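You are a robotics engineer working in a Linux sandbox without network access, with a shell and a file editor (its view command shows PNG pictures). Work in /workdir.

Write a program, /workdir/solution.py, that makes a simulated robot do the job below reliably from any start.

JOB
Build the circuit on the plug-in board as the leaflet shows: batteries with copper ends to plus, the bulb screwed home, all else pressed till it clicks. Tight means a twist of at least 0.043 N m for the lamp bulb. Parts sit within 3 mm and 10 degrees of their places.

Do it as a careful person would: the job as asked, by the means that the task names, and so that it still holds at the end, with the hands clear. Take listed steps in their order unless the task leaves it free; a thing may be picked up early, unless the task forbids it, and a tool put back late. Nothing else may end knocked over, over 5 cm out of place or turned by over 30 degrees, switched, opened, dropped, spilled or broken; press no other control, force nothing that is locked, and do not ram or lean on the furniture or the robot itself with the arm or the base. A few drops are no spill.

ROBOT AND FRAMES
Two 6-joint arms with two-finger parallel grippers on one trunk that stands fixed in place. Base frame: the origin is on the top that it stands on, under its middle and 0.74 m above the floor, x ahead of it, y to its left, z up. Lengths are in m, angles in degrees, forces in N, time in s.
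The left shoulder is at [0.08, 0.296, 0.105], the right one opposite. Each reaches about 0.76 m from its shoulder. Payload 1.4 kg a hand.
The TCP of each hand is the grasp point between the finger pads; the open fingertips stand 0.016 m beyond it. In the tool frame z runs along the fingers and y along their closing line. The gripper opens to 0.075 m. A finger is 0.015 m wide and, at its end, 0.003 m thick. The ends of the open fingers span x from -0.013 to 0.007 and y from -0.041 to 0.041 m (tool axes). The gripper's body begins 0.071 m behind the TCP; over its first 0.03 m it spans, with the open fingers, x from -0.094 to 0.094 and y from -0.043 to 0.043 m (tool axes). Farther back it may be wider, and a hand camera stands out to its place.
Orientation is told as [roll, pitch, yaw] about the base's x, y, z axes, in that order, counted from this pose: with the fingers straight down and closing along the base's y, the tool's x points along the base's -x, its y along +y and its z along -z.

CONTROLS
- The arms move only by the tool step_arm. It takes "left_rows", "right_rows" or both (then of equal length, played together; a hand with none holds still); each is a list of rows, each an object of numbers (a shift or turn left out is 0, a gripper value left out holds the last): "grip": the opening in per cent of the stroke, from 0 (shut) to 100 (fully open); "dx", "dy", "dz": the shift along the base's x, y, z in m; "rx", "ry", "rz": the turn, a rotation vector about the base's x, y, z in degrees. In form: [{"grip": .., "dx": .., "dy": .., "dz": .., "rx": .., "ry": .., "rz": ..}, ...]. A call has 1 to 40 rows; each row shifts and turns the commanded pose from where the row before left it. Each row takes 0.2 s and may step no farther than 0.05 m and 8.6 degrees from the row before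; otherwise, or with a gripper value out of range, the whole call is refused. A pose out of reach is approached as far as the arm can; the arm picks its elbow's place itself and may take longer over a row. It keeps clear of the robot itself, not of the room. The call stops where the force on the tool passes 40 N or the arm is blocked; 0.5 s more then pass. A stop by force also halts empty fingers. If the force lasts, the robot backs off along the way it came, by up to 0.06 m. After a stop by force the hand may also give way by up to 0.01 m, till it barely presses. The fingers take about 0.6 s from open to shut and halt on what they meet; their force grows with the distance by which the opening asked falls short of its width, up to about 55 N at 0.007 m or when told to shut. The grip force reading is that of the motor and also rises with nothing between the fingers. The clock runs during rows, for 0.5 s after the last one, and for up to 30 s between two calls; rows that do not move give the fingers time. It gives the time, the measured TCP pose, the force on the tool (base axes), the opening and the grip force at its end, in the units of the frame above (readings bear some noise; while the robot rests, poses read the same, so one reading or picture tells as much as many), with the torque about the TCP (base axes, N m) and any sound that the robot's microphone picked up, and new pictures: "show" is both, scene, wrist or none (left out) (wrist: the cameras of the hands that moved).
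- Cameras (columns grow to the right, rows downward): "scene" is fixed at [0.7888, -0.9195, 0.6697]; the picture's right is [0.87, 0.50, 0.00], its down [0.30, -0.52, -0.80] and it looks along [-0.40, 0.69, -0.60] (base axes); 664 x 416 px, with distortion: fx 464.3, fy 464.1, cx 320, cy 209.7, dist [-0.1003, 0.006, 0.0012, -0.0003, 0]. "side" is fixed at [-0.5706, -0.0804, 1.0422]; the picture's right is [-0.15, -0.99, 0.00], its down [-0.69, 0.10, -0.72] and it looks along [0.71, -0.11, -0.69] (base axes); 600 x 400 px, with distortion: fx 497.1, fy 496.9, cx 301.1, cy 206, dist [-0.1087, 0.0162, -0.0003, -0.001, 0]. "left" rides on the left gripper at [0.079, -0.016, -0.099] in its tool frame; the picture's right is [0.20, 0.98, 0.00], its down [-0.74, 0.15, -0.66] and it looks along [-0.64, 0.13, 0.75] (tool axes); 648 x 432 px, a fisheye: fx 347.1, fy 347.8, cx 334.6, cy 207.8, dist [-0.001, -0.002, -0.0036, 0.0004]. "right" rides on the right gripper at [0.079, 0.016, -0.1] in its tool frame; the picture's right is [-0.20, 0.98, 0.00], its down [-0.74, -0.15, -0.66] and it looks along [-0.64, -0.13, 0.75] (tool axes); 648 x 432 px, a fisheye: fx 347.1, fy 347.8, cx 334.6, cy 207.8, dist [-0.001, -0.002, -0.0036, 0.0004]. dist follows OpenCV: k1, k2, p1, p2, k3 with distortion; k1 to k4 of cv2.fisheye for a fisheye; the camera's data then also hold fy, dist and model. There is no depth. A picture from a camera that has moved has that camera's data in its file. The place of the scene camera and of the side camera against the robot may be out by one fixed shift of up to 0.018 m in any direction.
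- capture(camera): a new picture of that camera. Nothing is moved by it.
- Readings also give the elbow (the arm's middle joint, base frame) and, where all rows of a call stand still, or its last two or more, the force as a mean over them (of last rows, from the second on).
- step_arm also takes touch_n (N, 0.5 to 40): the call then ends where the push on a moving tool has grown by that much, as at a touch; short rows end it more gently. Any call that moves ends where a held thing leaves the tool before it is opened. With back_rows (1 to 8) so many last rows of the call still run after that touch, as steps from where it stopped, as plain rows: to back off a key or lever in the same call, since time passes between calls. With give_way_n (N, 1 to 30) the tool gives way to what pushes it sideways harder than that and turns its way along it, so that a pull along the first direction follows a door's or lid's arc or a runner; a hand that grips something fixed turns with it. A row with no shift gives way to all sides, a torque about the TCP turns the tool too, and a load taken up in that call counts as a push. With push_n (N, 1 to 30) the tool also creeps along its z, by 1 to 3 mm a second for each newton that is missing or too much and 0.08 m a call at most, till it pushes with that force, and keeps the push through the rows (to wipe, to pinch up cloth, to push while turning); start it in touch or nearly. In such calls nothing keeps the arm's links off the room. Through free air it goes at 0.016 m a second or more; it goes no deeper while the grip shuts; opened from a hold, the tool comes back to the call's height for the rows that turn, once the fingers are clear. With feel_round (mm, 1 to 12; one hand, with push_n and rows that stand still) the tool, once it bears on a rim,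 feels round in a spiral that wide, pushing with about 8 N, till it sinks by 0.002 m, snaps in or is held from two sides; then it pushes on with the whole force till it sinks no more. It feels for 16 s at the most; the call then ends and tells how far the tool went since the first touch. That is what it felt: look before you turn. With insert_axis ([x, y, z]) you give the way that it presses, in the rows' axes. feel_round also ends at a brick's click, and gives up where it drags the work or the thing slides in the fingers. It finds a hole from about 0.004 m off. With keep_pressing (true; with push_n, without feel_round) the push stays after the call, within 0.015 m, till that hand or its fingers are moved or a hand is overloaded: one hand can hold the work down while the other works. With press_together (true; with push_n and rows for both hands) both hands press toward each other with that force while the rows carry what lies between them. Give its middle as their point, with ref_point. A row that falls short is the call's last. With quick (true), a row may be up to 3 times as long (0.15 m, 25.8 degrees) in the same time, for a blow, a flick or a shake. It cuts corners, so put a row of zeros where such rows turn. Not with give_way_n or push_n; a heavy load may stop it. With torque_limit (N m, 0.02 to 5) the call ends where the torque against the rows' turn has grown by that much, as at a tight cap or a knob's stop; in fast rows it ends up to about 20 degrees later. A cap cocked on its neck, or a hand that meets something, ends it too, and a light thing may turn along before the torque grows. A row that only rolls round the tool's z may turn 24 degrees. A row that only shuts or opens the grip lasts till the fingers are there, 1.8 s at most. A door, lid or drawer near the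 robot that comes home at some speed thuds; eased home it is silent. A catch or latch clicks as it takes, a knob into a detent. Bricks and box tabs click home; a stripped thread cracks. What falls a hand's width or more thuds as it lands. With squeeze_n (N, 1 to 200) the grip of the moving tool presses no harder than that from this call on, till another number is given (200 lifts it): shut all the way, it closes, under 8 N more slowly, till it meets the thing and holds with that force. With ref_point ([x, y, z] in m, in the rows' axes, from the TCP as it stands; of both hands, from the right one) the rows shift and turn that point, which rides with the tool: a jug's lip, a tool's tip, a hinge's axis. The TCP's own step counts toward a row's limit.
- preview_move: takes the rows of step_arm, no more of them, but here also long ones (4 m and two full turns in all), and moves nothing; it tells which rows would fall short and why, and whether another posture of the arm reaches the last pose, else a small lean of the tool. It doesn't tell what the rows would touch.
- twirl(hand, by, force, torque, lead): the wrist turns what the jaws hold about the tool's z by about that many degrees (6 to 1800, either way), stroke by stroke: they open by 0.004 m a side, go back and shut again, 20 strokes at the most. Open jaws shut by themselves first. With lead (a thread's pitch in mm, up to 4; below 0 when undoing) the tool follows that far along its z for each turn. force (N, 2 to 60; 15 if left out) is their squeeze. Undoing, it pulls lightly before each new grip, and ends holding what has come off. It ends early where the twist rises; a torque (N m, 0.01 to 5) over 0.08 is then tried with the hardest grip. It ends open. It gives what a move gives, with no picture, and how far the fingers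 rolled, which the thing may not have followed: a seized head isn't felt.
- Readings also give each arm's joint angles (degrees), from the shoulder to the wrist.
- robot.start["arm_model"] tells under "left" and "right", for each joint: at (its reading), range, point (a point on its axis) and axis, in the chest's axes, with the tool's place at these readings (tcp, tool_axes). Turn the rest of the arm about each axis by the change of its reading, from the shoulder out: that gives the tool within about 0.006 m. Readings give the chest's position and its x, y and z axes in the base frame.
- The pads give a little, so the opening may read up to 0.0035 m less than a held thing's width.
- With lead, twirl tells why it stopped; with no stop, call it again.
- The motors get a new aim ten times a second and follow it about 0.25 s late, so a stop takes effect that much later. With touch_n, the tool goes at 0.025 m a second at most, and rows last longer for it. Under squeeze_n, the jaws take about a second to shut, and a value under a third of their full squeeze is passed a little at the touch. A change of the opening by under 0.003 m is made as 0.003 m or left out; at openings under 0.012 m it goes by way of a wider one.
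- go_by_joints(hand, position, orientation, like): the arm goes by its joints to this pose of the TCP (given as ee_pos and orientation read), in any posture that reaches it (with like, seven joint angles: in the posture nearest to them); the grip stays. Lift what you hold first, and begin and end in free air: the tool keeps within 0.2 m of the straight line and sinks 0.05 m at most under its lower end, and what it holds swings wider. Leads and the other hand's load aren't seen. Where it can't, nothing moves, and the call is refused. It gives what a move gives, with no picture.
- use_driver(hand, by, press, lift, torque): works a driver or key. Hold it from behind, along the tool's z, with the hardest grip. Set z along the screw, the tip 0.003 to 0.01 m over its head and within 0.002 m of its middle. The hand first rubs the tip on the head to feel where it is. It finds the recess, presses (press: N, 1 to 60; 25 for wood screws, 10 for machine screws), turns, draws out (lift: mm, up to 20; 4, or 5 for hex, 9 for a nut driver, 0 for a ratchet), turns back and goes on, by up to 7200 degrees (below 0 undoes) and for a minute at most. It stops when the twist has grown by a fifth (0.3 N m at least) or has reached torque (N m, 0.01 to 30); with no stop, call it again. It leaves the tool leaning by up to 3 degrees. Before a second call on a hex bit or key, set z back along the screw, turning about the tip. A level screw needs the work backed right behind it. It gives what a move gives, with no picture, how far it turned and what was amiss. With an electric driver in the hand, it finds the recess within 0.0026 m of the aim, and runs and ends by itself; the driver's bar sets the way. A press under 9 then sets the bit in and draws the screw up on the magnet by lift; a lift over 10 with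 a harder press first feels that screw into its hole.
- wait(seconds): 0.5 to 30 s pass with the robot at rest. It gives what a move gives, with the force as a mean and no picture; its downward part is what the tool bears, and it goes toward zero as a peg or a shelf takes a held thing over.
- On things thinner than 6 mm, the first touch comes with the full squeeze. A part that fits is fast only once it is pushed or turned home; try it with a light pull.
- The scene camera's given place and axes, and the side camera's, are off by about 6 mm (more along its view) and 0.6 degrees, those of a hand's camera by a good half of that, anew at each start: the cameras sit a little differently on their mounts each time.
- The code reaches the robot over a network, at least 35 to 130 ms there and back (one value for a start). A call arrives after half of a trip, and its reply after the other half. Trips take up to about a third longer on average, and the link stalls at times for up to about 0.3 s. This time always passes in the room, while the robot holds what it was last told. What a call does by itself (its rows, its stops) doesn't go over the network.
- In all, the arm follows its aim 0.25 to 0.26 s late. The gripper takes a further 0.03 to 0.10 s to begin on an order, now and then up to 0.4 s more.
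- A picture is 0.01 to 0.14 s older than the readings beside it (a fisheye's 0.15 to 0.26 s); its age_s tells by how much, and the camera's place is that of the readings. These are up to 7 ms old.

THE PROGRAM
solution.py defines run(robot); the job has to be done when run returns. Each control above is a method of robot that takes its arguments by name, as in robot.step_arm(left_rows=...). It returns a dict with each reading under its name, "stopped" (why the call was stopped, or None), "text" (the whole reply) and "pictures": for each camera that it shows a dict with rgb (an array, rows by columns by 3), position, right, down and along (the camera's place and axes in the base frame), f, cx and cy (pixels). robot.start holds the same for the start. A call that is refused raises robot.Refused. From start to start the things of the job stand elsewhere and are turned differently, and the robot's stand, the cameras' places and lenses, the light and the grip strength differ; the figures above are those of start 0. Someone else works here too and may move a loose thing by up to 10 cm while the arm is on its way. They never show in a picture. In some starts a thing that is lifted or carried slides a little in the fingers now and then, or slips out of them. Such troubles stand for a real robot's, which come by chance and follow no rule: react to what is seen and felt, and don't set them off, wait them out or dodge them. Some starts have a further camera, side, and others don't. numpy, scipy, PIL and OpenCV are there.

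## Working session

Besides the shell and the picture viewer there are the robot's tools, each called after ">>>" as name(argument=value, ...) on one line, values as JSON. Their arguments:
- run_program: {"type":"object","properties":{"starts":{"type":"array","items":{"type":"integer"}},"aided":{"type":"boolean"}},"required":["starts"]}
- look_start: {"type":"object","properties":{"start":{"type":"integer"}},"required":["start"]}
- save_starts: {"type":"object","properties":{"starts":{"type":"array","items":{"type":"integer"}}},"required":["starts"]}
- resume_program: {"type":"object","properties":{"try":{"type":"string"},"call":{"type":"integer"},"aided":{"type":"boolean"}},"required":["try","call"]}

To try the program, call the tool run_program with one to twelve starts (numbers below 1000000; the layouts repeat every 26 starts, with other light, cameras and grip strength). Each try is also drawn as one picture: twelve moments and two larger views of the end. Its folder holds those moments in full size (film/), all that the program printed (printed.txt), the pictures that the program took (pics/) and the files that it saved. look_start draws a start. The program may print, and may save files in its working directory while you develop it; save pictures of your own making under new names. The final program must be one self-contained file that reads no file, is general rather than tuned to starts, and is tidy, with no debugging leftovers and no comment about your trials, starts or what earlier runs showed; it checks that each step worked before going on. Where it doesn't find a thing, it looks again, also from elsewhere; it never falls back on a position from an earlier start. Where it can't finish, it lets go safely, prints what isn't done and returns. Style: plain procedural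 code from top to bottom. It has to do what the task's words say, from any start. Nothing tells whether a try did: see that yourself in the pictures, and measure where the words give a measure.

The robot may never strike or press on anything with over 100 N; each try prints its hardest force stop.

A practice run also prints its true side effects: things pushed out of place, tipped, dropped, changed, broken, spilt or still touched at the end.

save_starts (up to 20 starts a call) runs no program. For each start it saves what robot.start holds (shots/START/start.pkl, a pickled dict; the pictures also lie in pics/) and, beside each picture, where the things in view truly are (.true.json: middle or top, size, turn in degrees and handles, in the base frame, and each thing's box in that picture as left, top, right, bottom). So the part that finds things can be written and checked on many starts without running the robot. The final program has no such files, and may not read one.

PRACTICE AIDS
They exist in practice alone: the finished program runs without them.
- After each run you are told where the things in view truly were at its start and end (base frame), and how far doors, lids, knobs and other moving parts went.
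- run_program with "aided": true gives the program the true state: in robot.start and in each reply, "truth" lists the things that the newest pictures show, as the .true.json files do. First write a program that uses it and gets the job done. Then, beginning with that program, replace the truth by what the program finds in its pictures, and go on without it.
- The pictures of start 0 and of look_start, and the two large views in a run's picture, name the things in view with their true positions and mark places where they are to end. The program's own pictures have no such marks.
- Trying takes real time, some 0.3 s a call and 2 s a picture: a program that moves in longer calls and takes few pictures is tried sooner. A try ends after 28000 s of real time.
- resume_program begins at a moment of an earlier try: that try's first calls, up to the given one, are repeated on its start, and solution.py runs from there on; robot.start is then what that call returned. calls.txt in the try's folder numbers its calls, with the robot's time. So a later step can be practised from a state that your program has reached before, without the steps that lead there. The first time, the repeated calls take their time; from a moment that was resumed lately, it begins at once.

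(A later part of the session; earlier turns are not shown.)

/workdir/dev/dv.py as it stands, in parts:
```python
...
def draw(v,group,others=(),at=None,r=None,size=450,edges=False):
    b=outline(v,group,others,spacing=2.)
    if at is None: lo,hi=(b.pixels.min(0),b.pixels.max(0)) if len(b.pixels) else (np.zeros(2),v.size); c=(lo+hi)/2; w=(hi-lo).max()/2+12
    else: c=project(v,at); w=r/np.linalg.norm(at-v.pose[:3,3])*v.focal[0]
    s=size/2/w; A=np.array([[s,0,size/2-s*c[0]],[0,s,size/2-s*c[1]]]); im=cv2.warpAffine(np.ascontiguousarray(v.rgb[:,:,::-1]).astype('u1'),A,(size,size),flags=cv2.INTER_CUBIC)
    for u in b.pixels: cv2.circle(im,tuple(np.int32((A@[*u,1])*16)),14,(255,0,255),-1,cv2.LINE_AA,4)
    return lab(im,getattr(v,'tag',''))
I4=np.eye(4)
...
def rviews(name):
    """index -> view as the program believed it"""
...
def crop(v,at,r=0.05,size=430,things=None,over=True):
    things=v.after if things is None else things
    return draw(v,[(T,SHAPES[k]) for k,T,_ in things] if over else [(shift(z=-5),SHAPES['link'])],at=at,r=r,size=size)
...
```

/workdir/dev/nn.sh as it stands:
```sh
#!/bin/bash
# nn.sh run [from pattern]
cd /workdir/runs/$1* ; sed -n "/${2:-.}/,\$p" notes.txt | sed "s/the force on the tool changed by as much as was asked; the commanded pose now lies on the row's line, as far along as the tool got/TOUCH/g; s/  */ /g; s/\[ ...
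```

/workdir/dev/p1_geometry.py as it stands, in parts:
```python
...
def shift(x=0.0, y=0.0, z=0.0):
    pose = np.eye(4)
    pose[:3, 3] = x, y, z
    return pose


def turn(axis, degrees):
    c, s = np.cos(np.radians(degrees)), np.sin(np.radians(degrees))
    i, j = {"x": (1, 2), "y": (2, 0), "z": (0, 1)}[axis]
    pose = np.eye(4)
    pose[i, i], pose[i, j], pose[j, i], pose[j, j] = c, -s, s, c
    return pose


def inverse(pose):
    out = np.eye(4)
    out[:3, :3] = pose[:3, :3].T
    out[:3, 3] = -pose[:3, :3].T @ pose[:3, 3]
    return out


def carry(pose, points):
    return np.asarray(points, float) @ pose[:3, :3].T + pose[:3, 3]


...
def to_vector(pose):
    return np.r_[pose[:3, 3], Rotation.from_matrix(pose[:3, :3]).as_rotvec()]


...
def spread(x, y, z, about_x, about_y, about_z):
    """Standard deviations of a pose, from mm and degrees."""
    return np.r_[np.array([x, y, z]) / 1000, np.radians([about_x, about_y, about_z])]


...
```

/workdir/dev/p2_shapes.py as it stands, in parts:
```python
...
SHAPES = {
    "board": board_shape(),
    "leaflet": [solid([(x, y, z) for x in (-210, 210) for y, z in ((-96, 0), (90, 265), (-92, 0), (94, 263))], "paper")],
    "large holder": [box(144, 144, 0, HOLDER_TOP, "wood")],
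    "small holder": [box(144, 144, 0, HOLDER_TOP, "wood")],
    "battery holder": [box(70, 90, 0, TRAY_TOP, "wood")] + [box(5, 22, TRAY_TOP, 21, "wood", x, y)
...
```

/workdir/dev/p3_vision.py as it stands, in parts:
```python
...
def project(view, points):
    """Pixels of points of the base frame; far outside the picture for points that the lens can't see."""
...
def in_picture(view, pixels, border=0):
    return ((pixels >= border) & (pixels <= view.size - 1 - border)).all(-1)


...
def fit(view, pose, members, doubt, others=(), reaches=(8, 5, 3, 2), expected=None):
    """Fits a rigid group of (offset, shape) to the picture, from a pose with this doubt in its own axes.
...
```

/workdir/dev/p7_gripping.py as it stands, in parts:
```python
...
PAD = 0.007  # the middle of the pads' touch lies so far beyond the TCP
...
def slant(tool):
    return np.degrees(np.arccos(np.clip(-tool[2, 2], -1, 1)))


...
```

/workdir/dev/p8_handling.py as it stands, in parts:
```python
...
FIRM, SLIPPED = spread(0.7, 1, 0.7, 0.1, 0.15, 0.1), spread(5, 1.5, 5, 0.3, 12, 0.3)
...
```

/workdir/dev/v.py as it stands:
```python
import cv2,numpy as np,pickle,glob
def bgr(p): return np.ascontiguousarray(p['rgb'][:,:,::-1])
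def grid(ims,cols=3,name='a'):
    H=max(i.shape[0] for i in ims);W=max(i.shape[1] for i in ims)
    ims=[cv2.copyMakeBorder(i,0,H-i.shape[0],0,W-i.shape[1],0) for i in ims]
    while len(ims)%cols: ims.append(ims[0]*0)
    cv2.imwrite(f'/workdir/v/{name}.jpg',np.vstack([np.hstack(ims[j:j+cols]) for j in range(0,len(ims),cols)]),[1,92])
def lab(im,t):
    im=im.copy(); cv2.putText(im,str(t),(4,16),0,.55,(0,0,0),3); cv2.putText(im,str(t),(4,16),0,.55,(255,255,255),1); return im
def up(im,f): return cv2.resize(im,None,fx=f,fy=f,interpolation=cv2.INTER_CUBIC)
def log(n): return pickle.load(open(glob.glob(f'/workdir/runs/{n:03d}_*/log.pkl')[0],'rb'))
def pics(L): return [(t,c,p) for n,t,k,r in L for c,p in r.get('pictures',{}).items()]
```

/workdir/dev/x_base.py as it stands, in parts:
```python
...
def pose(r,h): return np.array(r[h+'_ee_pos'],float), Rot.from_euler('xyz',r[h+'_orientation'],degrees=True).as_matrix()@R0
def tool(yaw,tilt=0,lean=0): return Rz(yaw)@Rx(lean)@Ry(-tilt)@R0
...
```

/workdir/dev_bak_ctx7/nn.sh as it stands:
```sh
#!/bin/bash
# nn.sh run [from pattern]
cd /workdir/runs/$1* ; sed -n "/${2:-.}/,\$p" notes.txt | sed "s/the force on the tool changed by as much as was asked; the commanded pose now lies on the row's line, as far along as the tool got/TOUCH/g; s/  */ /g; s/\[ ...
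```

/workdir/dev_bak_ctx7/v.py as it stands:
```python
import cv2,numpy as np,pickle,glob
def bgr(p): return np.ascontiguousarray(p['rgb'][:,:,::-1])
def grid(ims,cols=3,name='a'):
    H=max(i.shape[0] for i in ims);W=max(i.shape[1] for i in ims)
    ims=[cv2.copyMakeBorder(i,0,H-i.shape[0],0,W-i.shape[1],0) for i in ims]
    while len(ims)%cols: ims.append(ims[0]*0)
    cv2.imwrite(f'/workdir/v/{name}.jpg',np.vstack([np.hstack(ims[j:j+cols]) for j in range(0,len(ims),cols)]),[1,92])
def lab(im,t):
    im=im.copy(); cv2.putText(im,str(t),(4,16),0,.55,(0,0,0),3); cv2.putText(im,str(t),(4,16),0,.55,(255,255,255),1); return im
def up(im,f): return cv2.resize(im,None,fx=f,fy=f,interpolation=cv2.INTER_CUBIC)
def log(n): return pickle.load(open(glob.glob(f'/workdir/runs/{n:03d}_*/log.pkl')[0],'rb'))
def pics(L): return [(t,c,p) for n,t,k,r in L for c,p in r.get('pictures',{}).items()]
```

```bash
cd /workdir/dev; ./nn.sh 024_start106 . 150 | awk '$1>=28 && $1<=47 || $1>=70 && $1<=89' | grep -v "follow board" | cut -c1-130; ./nn.sh 024_start118 . 150 | awk '$1>=168 && $1<=208' | grep -v "follow board"| cut -c1-130;  cat > t38.py <<'EOF'
from dv import *
ims=[]
for s,ii,kind in (('106',(82,84),'battery'),('118',(175,177),'motor')):
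    V=rviews('024_start'+s)
    for i in ii:
        v=V[i]; T=[T for k,T,b in v.before if k==kind and b=='tool'][0]; ims.append(crop(v,carry(T,(0,0,.01)),r=.045,size=330,things=v.before))
grid(ims,4)
EOF
python t38.py
```

```text
29 t52 detect bulb holder wrist [170.75 113.48 -0.34] -28.01 share 0.77 147 col 0.87
29 t52 checkpoint step0
31 t55 detect battery holder fixed [765.57 -438.69 0.01] -32.96 share 0.92 60 col 0.92
32 t55 detect battery holder fixed None
34 t59 follow battery holder [-3.76 2.5 -2.38 0.1 -0.08 0.93] 0.7 176 0.74 z -2.38
34 t59 learn battery holder [763.77 -434.54 -2.38] -32.03 share 0.7 176 col 0.74 [0. 0.24 0.3 -2.3 1.07 1.41]
34 t59 plan_grip battery None
34 t59 plan_grip battery slant 60.4 skew -7.0 cost 121.21 w 13.5 way [-10.94 -13.54 30. ]
37 t66 detect battery holder wrist [762.82 -436.16 2.73] -32.76 share 0.61 401 col 0.73
37 t66 follow battery holder [-0.18 -1.97 4.34 0.11 -0.44 -0.7 ] 0.61 401 0.73 z 2.71
37 t66 refit_part battery [0.06 0.26 0.39 -0.41 -0.92 0.47] 0.42 116 0.86
39 t68 detect battery holder wrist None
39 t68 follow battery holder [1.96 2.74 -2.54 -0.13 1.42 -0.16] 0.51 419 0.59 z 0.2
39 t68 refit_part battery [-4.32 3.09 0.78 -0.89 -0.96 0.71] 0.4 121 0.68
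39 t68 move Trouble: a place is out of reach
39 t68 take Trouble: a place is out of reach
39 t68 advance Trouble: a place is out of reach
39 t68 plan_grip battery None
39 t68 plan_grip battery slant 61.25 skew 0.0 cost 107.82 w 13.5 way [-11.62 -17.58 30. ]
42 t74 detect battery holder wrist [762.08 -436.3 1.02] -32.77 share 0.61 433 col 0.69
42 t74 follow battery holder [-2.55 -3.28 0.79 -0.13 -1.31 0.11] 0.61 433 0.69 z 1.02
42 t74 refit_part battery [-0.68 0.99 0.8 0.2 -0.74 0.79] 0.57 106 0.81
44 t76 detect battery holder wrist None
44 t76 follow battery holder [-2.22 2.15 1.24 0.46 -0.07 -0.07] 0.65 362 0.54 z 2.24
44 t76 refit_part battery [0.56 4.16 0.05 -0.08 0.21 8.86] 0.44 99 0.8
47 t80 take battery gap 12.7 miss [0.01 -0. 1.58 -0. -0.38 -0. ]
72 t125 follow battery holder [0.78 -0.1 -0.09 -0.19 0.15 0.22] 0.73 227 0.86 z 2.15
72 t125 refit_part battery [-0.6 0.4 0.58 -0.07 -0.26 0.16] 0.6 119 0.94
74 t127 detect battery holder wrist None
74 t127 follow battery holder [4.44 0.96 -2.55 -0.27 0.66 -0.32] 0.62 274 0.74 z -0.36
74 t127 refit_part battery [-2.65 2.11 0.73 -1.24 -1.76 0.91] 0.59 111 0.81
77 t131 take battery gap 12.9 miss [-3.03 -0. 1.41 0. -1.09 0. ]
80 t136 refit_part battery F [0.27 -0.56 0.18 -0. 0.01 -0. ] 0.32 78 0.7
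80 t136 refit_part battery S [-0.41 1.05 -1.97 0.03 5.8 0.03] 0.86 43 0.9
82 t138 detect board wrist None
82 t138 refit_part battery F [-0.07 -0.34 -0.01 0. -0. 0. ] 0.27 62 0.73
82 t138 refit_part battery S [-1.33 0.56 -0.14 0.02 6.39 0.02] 0.68 87 0.9
82 t138 insert Trouble: the battery has slid in the fingers
82 t138 advance Trouble: the battery has slid in the fingers
84 t140 detect board wrist None
84 t140 refit_part battery F [0.19 0.21 -0.29 0. -0.01 0. ] 0.61 96 0.89
84 t140 refit_part battery S [1.91 0.84 -3.41 0.01 -0.09 0.02] 0.88 40 0.86
86 t143 detect board wrist None
86 t143 refit_part battery F [0.22 0.19 -0.25 0. -0.02 0. ] 0.57 96 0.91
86 t143 refit_part battery S [2.98 0.95 -3.5 0.02 2.13 0.01] 1.0 31 0.88
89 t148 move insert z 50.74 sl 53.05 n 2 F [-0.1 -2.4 -1.7] T [-0.04 -0.04 0.03]
89 t148 insert battery slant 53.05 [-0.25 0.61 8.08 0.33 -0.36 0.1 ] F [-0.1 -2.4 -1.7]
168 t234 follow small holder [0.44 -0.73 0.3 -0.02 0.03 0.41] 0.81 466 0.91 z 0.15
168 t234 refit_part motor [0.35 0.35 -1.55 0.08 -0.47 0.21] 0.82 175 0.79
170 t235 follow small holder [0.08 -0.12 -0.28 -0.04 -0.04 -0.06] 0.77 533 0.92 z -0.14
170 t235 refit_part motor [0.35 0.3 -1.02 -0.07 -0.66 0.08] 0.77 204 0.91
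172 t238 take motor gap 21.1 miss [0.24 0. -0.29 0. 0.21 0. ]
175 t243 refit_part motor F [0.46 -0.29 0.28 0. -0. -0. ] 0.49 127 0.91
175 t243 refit_part motor S [0.06 -0.28 -0.14 -0.02 -2.84 -0.01] 0.59 123 0.9
175 t243 insert Trouble: the motor has slid in the fingers
175 t243 advance Trouble: the motor has slid in the fingers
177 t245 refit_part motor F [-0.02 -0.02 0.02 0. -0. 0. ] 0.71 124 0.91
177 t245 refit_part motor S [0.59 0.17 -4.98 0.06 -6.63 -0.13] 0.65 125 0.88
179 t246 refit_part motor F [-0.05 -0.04 0.05 0. -0. 0. ] 0.74 121 0.92
179 t246 refit_part motor S [-1.05 -0.27 2.35 -0.07 0.47 0.08] 0.79 124 0.92
182 t250 move insert z 54.75 sl 6.64 n 2 F [-1.1 0.3 7.1] T [0. 0.08 -0.01]
183 t250 refit_part motor F [-0.08 -0.08 0.02 0.01 -0. 0. ] 0.6 121 0.91
183 t250 refit_part motor S [-2.14 -0.48 3.2 -0.05 -0.02 0.1 ] 0.62 121 0.92
186 t253 refit_part motor F [-0.28 -0.08 0.33 0.01 -0.01 -0. ] 0.62 129 0.9
186 t253 refit_part motor S [-1.49 -0.21 2.08 -0.01 -0.55 0.02] 0.75 122 0.93
189 t257 move insert z 54.74 sl 6.52 n 2 F [0.4 0.4 9.5] T [0.05 0.09 0.04]
190 t257 refit_part motor F [-0.06 -0.07 0.13 0.01 0. -0. ] 0.52 125 0.9
190 t257 refit_part motor S [-2.96 -0.58 4.43 -0.06 -0.18 0.11] 0.58 120 0.92
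193 t260 refit_part motor F [-0.3 -0.02 0.31 0.01 -0.01 -0. ] 0.64 129 0.91
193 t260 refit_part motor S [-1.73 -0.28 3.05 -0.08 0.34 0.08] 0.75 124 0.93
196 t264 move insert z 54.86 sl 6.62 n 2 F [0.1 0.3 8.4] T [-0.02 0.11 -0.01]
197 t264 refit_part motor F [-0.13 -0. 0.12 0.01 0. -0. ] 0.52 126 0.9
197 t264 refit_part motor S [-2.59 -0.47 3.93 -0.06 0.14 0.11] 0.57 120 0.92
200 t267 refit_part motor F [-0.22 -0.03 0.28 0. -0.01 0. ] 0.65 127 0.9
200 t267 refit_part motor S [-1.14 -0.12 1.37 0.01 -0.72 0.01] 0.75 121 0.92
203 t271 move insert z 48.83 sl 6.73 n 2 F [-1.3 0.8 2.1] T [-0.09 0.02 0. ]
203 t271 insert motor slant 6.73 [1.99 0.52 5.52 -0.16 0.19 -0.05] F [-1.3 0.8 2.1]
204 t273 move press_home z 48.2 sl 7.12 n 1 F [-0.3 2.8 17.3] T [-0.43 0.16 0. ]
205 t274 move press_home z 44.44 sl 7.06 n 1 F [-0.6 0.7 25.4] T [-0.32 0.07 0.07]
206 t275 move press_home z 38.1 sl 7.74 n 1 F [1.1 2.1 22.4] T [-0.31 -0.11 0.02]
207 t275 ! play<move<w<press_home {'heard': 'snap'}
207 t276 move press_home z 36.19 sl 8.17 n 1 F [1.1 2.4 26.5] T [-0.11 -0.12 -0.02]
208 t277 press_home motor True [-0.47 -0.79 -2.44] turn [0.95 0.51 -0.04] F [2.3 3.5 -4.4]
```

View /workdir/v/a.jpg

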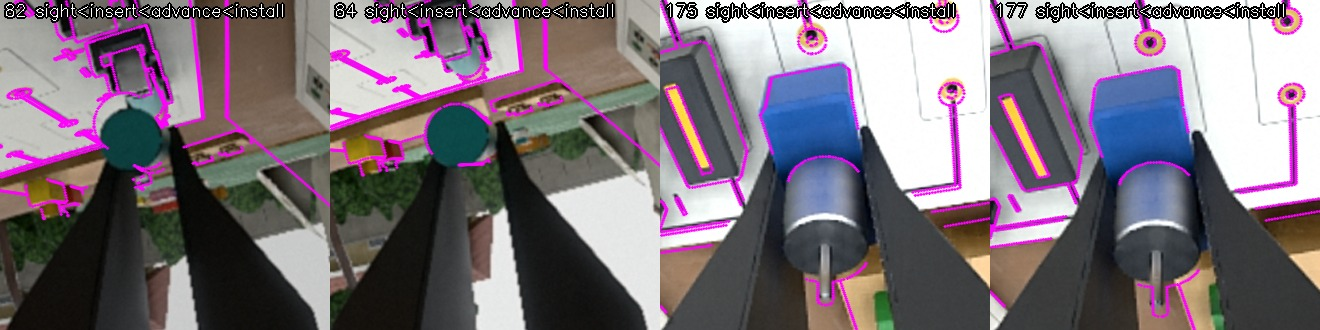

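```bash
cd /workdir/dev; cat > t41.py <<'EOF'
from dv import *
import sys
def cases(kind,runs=('024_start101','024_start106','024_start118','024_start120'),dmax=.19,n=5):
    out=[]
    for run in runs:
        c=[]
        for i,v in rviews(run).items():
            if not v.fisheye or 'sight' not in v.tag and 'watch' not in v.tag: continue
            for k,T,b in v.after:
                if k==kind and b=='board' and np.linalg.norm(T[:3,3]-v.pose[:3,3])<dmax and in_picture(v,project(v,T[:3,3]),70):
                    B=[t for kk,t,_ in v.after if kk=='board'][0]; z=(inverse(B)@T)[2,3]
                    if min(abs(z-a) for a in (.022,.0334,.043,.069))>1e-5: continue
                    c.append((v,T,kind,[(t,SHAPES[kk]) for kk,t,_ in v.after if t is not T]))
        out+=c[::max(1,len(c)//n)][:n]
    return out
if __name__=='__main__':
  for kind in ('motor','switch','lamp','buzzer','link','battery'):
    C=cases(kind); R=[]
    for v,T,k,o in C:
        r=fit(v,T,[(I4,SHAPES[k])],spread(2,2,2,.1,.1,.1),o,(4,3,2)); R.append([*(to_vector(inverse(T)@r.pose)*U)[:3],r.share,r.count])
    print(kind,len(C),np.round(np.median(R,0),2),np.round(np.std(R,0),2))
  C=cases('motor')
  grid([draw(v,[(T,SHAPES[k])],o,at=carry(T,(0,0,.028)),r=.045,size=330) for v,T,k,o in C[::len(C)//4][:4]],4)
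EOF
python t41.py
```

```text
motor 12 [  0.03  -0.01   0.62   0.62 188.5 ] [ 0.71  0.19  1.04  0.14 10.79]
switch 16 [ -0.23  -0.01   0.61   0.85 167.5 ] [ 0.48  0.24  0.6   0.13 13.14]
lamp 18 [ -0.09   0.03   0.76   0.78 174.  ] [ 0.46  0.16  0.58  0.1  13.22]
buzzer 0 nan nan
link 20 [  0.41  -0.03   0.6    0.82 176.5 ] [ 0.64  0.2   0.69  0.11 10.63]
battery 18 [-0.7   0.32 -0.81  0.69 91.5 ] [ 0.59  0.59  0.81  0.09 14.26]
numpy/_core/fromnumeric.py:3860: RuntimeWarning: Mean of empty slice.
  return _methods._mean(a, axis=axis, dtype=dtype,
numpy/_core/_methods.py:144: RuntimeWarning: invalid value encountered in scalar divide
  ret = ret.dtype.type(ret / rcount)
numpy/_core/_methods.py:222: RuntimeWarning: Degrees of freedom <= 0 for slice
  ret = _var(a, axis=axis, dtype=dtype, out=out, ddof=ddof,
numpy/_core/_methods.py:180: RuntimeWarning: invalid value encountered in divide
  arrmean = um.true_divide(arrmean, div, out=arrmean,
numpy/_core/_methods.py:214: RuntimeWarning: invalid value encountered in scalar divide
  ret = ret.dtype.type(ret / rcount)
```

View /workdir/v/a.jpg

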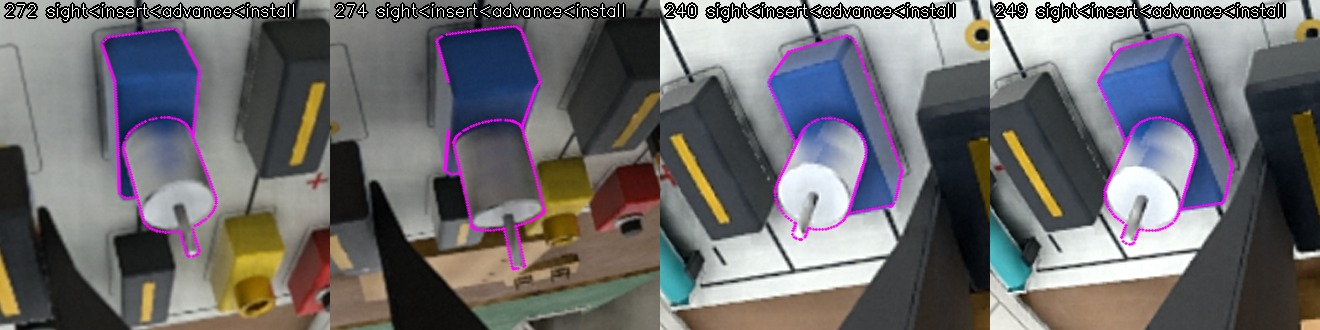

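```bash
cd /workdir/dev; cat > t42.py <<'EOF'
from dv import *
import sys
def best_fit(v,T,k,oth):
    pad=v.tool@shift(z=PAD); out=[]
    for a in (-12,-6,0,6,12):
        for dz in (-.004,0,.004):
            T0=pad@shift(z=dz)@turn('y',a)@inverse(pad)@T; off=inverse(pad)@T0
            r=fit(v,pad,[(off,SHAPES[k])],SLIPPED,oth,(7,5,3,2,2)); P=r.pose@off
            d=to_vector(inverse(pad)@P@inverse(T)@pad)*U
            C=np.linalg.inv(r.information+np.diag(SLIPPED**-2.)); out.append((r.share**2*r.count,r.share,r.count,d[0],d[2],d[4],*(np.sqrt(np.diag(C))*U)[[0,2,4]]))
    return sorted(out)[::-1]
for run in sys.argv[1:]:
    V=rviews(run); last=None
    for i,v in V.items():
        h=[(k,T) for k,T,b in v.before if b=='tool']
        if not h: last=None; continue
        k,T=h[0]
        if last is None: last=inverse(v.tool)@T; n=0
        n+=1
        if n>2: continue
        T=v.tool@last; oth=[(t,SHAPES[kk]) for kk,t,b in v.after if b!='tool']
        f=fit(v,v.tool@shift(z=PAD),[(inverse(v.tool@shift(z=PAD))@T,SHAPES[k])],FIRM,oth,(7,5,3,2,2))
        o=best_fit(v,T,k,oth)
        print(run[-3:],i,k[:5],'sl %2.0f firm %.2f %3d | best %.2f %3d x %4.1f z %4.1f a %4.1f sd %.1f %.1f %.1f'%(slant(v.tool),f.share,f.count,*o[0][1:]))
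EOF
(python t42.py 024_start101 024_start118 > /tmp/a0 & python t42.py 024_start106 024_start120 > /tmp/a1; wait); paste /tmp/a0 /tmp/a1 | sed 's/firm//g; s/best//g; s/  */ /g'
```

```text
101 42 batte sl 31 0.52 61 | 0.62 55 x 1.2 z -4.7 a -5.0 sd 1.0 2.4 6.4	106 50 batte sl 57 0.83 52 | 0.98 45 x 3.0 z -5.2 a -4.4 sd 0.6 0.9 1.2
101 44 batte sl 31 0.66 61 | 0.71 62 x 1.6 z -2.2 a 0.0 sd 0.5 1.3 1.3	106 52 batte sl 56 0.70 56 | 0.88 56 x 2.2 z -1.3 a -1.9 sd 0.7 1.5 0.6
101 72 batte sl 31 0.69 51 | 0.72 53 x -0.8 z -0.6 a -0.5 sd 1.4 1.5 1.0	106 80 batte sl 48 0.32 78 | 0.68 94 x 0.3 z -1.7 a 6.0 sd 0.4 0.7 0.4
101 74 batte sl 31 0.72 58 | 0.73 59 x -0.1 z -1.3 a 0.2 sd 0.6 1.6 0.8	106 82 batte sl 47 0.27 62 | 0.75 79 x -0.8 z 0.7 a 6.5 sd 0.6 0.9 0.7
101 103 switc sl 15 0.67 141 | 0.71 141 x 0.4 z -0.9 a -0.6 sd 0.3 0.6 0.6	106 115 switc sl 20 0.53 150 | 0.69 145 x -0.0 z -1.0 a -4.6 sd 0.3 0.4 0.9
101 105 switc sl 15 0.73 134 | 0.74 135 x 0.2 z -0.6 a -0.7 sd 0.5 0.5 0.6	106 117 switc sl 20 0.52 150 | 0.66 144 x -0.2 z -0.8 a -5.1 sd 0.3 0.5 1.1
101 135 lamp sl 1 0.82 126 | 0.78 125 x -1.8 z 4.0 a 8.5 sd 0.3 0.5 1.6	106 146 lamp sl 6 0.74 125 | 0.90 125 x 1.1 z 0.6 a 2.9 sd 0.2 0.5 0.8
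101 137 lamp sl 0 0.74 126 | 0.79 127 x 0.8 z -1.5 a 0.3 sd 0.4 0.6 0.6	106 148 lamp sl 6 0.73 124 | 0.82 125 x 0.9 z -0.0 a 0.3 sd 0.4 0.5 1.1
101 157 link sl 1 0.79 150 | 0.87 151 x 1.1 z -0.5 a -2.4 sd 0.2 0.5 0.9	106 182 link sl 1 0.85 154 | 0.88 156 x 0.1 z -0.3 a -2.8 sd 0.3 0.4 1.0
101 159 link sl 1 0.76 149 | 0.82 150 x 0.9 z -0.1 a -3.0 sd 0.4 0.4 1.0	106 184 link sl 1 0.79 153 | 0.81 154 x -0.1 z 0.1 a -2.8 sd 0.2 0.6 1.0
101 184 link sl 5 0.86 146 | 0.87 148 x 1.5 z -1.0 a -1.9 sd 0.2 0.6 0.8	106 203 link sl 21 0.82 163 | 0.92 165 x 1.9 z -0.5 a -1.4 sd 0.3 0.5 0.5
101 186 link sl 5 0.86 146 | 0.87 149 x 1.2 z -0.6 a -2.4 sd 0.3 0.5 0.8	106 205 link sl 21 0.78 164 | 0.84 167 x 1.9 z -0.4 a -0.9 sd 0.3 0.6 0.6
101 218 motor sl 2 0.60 114 | 0.76 117 x -0.5 z 2.7 a 5.3 sd 0.4 1.1 1.9	106 232 motor sl 1 0.65 116 | 0.71 124 x 1.9 z -2.9 a 0.3 sd 0.4 0.8 1.1
101 220 motor sl 1 0.67 115 | 0.75 114 x -1.0 z 3.8 a 7.1 sd 0.4 1.1 1.8	106 234 motor sl 0 0.59 119 | 0.69 121 x 1.6 z -2.4 a 0.7 sd 0.4 0.9 1.1
101 246 buzze sl 1 0.72 130 | 0.77 133 x 2.4 z -1.3 a -0.5 sd 0.2 0.4 0.4	106 252 buzze sl 1 0.70 136 | 0.67 138 x 1.6 z -1.3 a -0.2 sd 0.2 0.4 0.5
101 248 buzze sl 0 0.56 130 | 0.68 133 x 2.2 z -1.2 a -0.5 sd 0.4 0.4 0.4	106 254 buzze sl 0 0.67 135 | 0.68 137 x 1.5 z -1.2 a -0.4 sd 0.4 0.4 0.5
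101 272 link sl 21 0.73 147 | 0.90 146 x -0.8 z 1.1 a -2.5 sd 0.4 0.5 0.5	106 272 link sl 36 0.29 164 | 0.44 162 x -2.2 z 1.9 a -5.3 sd 0.3 0.8 0.8
101 274 link sl 21 0.69 154 | 0.87 151 x -1.0 z 0.9 a -3.7 sd 0.2 0.6 0.6	106 274 link sl 36 0.33 156 | 0.43 159 x -2.2 z 1.5 a -5.7 sd 0.4 0.8 0.8
101 304 bulb sl 1 0.59 56 | 0.69 59 x 1.4 z -3.3 a 0.3 sd 1.0 1.1 2.0	106 305 bulb sl 1 0.71 58 | 0.73 63 x 0.1 z -0.2 a 3.7 sd 1.0 1.4 2.1
101 306 bulb sl 1 0.58 57 | 0.73 59 x 1.3 z -3.4 a 1.8 sd 0.6 1.1 1.1	106 307 bulb sl 0 0.60 58 | 0.74 66 x 1.7 z -2.3 a 1.8 sd 0.9 1.0 1.2
101 394 prope sl 1 0.83 94 | 0.87 94 x -1.5 z 0.7 a -1.5 sd 0.2 0.6 0.9	106 392 prope sl 1 0.96 119 | 0.97 119 x 0.6 z -0.2 a -0.9 sd 0.2 0.5 0.6
101 396 prope sl 1 0.91 95 | 0.98 90 x -1.0 z -0.1 a -1.5 sd 0.3 0.6 0.9	106 394 prope sl 1 0.97 119 | 0.97 116 x 1.0 z -0.7 a -0.9 sd 0.2 0.4 0.6
118 32 batte sl 6 0.92 65 | 0.95 66 x 1.6 z -3.6 a 1.2 sd 0.3 0.8 1.0	120 39 batte sl 1 0.65 77 | 0.69 78 x 1.3 z -2.5 a 0.5 sd 0.4 1.0 0.8
118 34 batte sl 5 0.86 64 | 0.94 65 x 1.2 z -2.7 a -0.0 sd 0.4 0.7 1.0	120 41 batte sl 1 0.78 77 | 0.74 78 x 0.8 z -1.7 a 0.3 sd 0.6 0.6 0.7
118 52 batte sl 1 0.89 62 | 0.91 68 x 0.2 z -1.2 a 2.2 sd 0.4 0.9 1.3	120 58 batte sl 1 0.73 79 | 0.74 80 x 0.6 z -0.9 a 0.5 sd 0.5 0.9 0.8
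118 54 batte sl 1 0.81 63 | 0.83 65 x -0.3 z -0.2 a 0.2 sd 0.4 0.8 1.1	120 60 batte sl 1 0.76 80 | 0.78 82 x 0.6 z -0.6 a 1.3 sd 0.6 0.6 0.7
118 73 switc sl 1 0.73 157 | 0.73 157 x 0.8 z -0.8 a -0.8 sd 0.2 0.3 0.5	120 79 switc sl 1 0.67 148 | 0.64 148 x 0.1 z 0.4 a -1.1 sd 0.2 0.4 0.6
118 75 switc sl 1 0.69 154 | 0.76 156 x 0.9 z -0.9 a -0.3 sd 0.3 0.4 0.6	120 81 switc sl 1 0.70 152 | 0.73 153 x 0.0 z 0.5 a -1.1 sd 0.3 0.4 0.6
118 100 lamp sl 1 0.76 143 | 0.88 147 x 1.0 z -1.1 a -0.4 sd 0.2 0.4 0.9	120 99 lamp sl 1 0.67 142 | 0.73 140 x -1.9 z 3.6 a 6.9 sd 0.3 0.5 0.9
118 102 lamp sl 1 0.83 144 | 0.86 148 x 1.1 z -1.3 a -0.2 sd 0.3 0.3 0.4	120 101 lamp sl 1 0.56 143 | 0.64 132 x -2.2 z 4.1 a 6.9 sd 0.3 0.6 0.9
118 121 link sl 1 0.76 162 | 0.85 162 x 1.6 z -0.7 a -2.2 sd 0.2 0.4 0.8	120 121 link sl 1 0.86 153 | 0.86 154 x -0.2 z 0.9 a -3.4 sd 0.3 0.4 1.0
118 123 link sl 1 0.72 159 | 0.85 162 x 1.4 z -0.4 a -2.5 sd 0.3 0.5 0.9	120 123 link sl 0 0.87 151 | 0.85 151 x -0.3 z 0.9 a -3.6 sd 0.3 0.5 1.0
118 148 link sl 1 0.86 161 | 0.88 163 x 0.8 z 0.3 a -1.8 sd 0.2 0.4 0.8	120 141 link sl 1 0.81 152 | 0.85 151 x -0.6 z 1.2 a -4.1 sd 0.3 0.5 1.1
118 150 link sl 1 0.83 161 | 0.87 164 x 0.7 z 0.4 a -1.7 sd 0.2 0.4 0.8	120 143 link sl 1 0.75 149 | 0.85 149 x -0.7 z 1.5 a -4.3 sd 0.4 0.5 1.1
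118 175 motor sl 1 0.49 127 | 0.79 122 x -0.1 z 2.1 a 6.4 sd 0.3 0.9 1.4	120 161 motor sl 24 0.56 124 | 0.64 120 x -0.2 z 2.3 a -1.4 sd 0.4 0.4 1.1
118 177 motor sl 5 0.51 124 | 0.72 123 x -0.3 z 2.5 a 7.0 sd 0.4 1.0 1.6	120 163 motor sl 25 0.57 127 | 0.60 125 x -0.1 z 2.2 a -1.1 sd 0.5 0.3 1.1
118 220 buzze sl 1 0.78 143 | 0.72 144 x 1.9 z -1.8 a -0.4 sd 0.2 0.3 0.4	120 198 buzze sl 15 0.63 122 | 0.66 128 x 0.6 z -0.5 a -2.6 sd 0.4 0.5 1.0
118 222 buzze sl 1 0.58 139 | 0.64 146 x 1.8 z -1.7 a -0.3 sd 0.4 0.4 0.5	120 200 buzze sl 15 0.67 122 | 0.65 128 x 1.6 z -1.8 a -0.1 sd 0.3 0.5 0.7
118 240 link sl 0 0.79 166 | 0.82 165 x 1.7 z -0.3 a -1.7 sd 0.2 0.4 0.8	120 218 link sl 10 0.81 154 | 0.92 154 x 0.4 z -2.7 a -2.2 sd 0.2 0.5 0.6
118 242 link sl 0 0.74 161 | 0.90 165 x 1.5 z -0.1 a -2.7 sd 0.2 0.4 0.8	120 220 link sl 10 0.81 152 | 0.92 155 x 0.2 z -2.4 a -2.5 sd 0.4 0.4 0.7
118 269 bulb sl 1 0.60 62 | 0.76 70 x 2.4 z -3.3 a -0.0 sd 0.9 0.8 1.2	120 243 bulb sl 44 0.47 66 | 0.54 65 x -1.9 z 1.1 a 1.6 sd 1.8 1.7 3.4
118 271 bulb sl 1 0.57 63 | 0.86 69 x 1.9 z -2.8 a 0.5 sd 0.7 0.8 1.3	120 245 bulb sl 45 0.37 67 | 0.43 72 x -1.0 z 1.6 a 12.1 sd 1.4 1.7 6.8
118 336 prope sl 1 0.94 109 | 0.96 107 x 0.1 z 0.9 a -1.6 sd 0.3 0.4 0.7	120 317 prope sl 45 0.72 116 | 0.76 126 x 0.0 z -0.0 a 0.4 sd 0.3 0.9 0.3
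118 338 prope sl 1 0.89 111 | 0.94 108 x 0.3 z 0.4 a -1.7 sd 0.3 0.4 0.9	120 319 prope sl 45 0.70 116 | 0.77 127 x -0.2 z 0.4 a 0.2 sd 0.4 1.0 0.3
```

```bash
cd /workdir/dev; cat > t38.py <<'EOF'
from dv import *
ims=[]
for s,ii in (('106',(39,44)),('101',(38,)),('118',(26,))):
    V=rviews('024_start'+s)
    for i in ii:
        i=min(V,key=lambda k:abs(k-i)); v=V[i]; T=[T for k,T,b in v.after if k=='battery holder'][0]; ims.append(crop(v,carry(T,(0,0,.015)),r=.06,size=500))
grid(ims,2)
EOF
python t38.py
```

```text
(no output)
```

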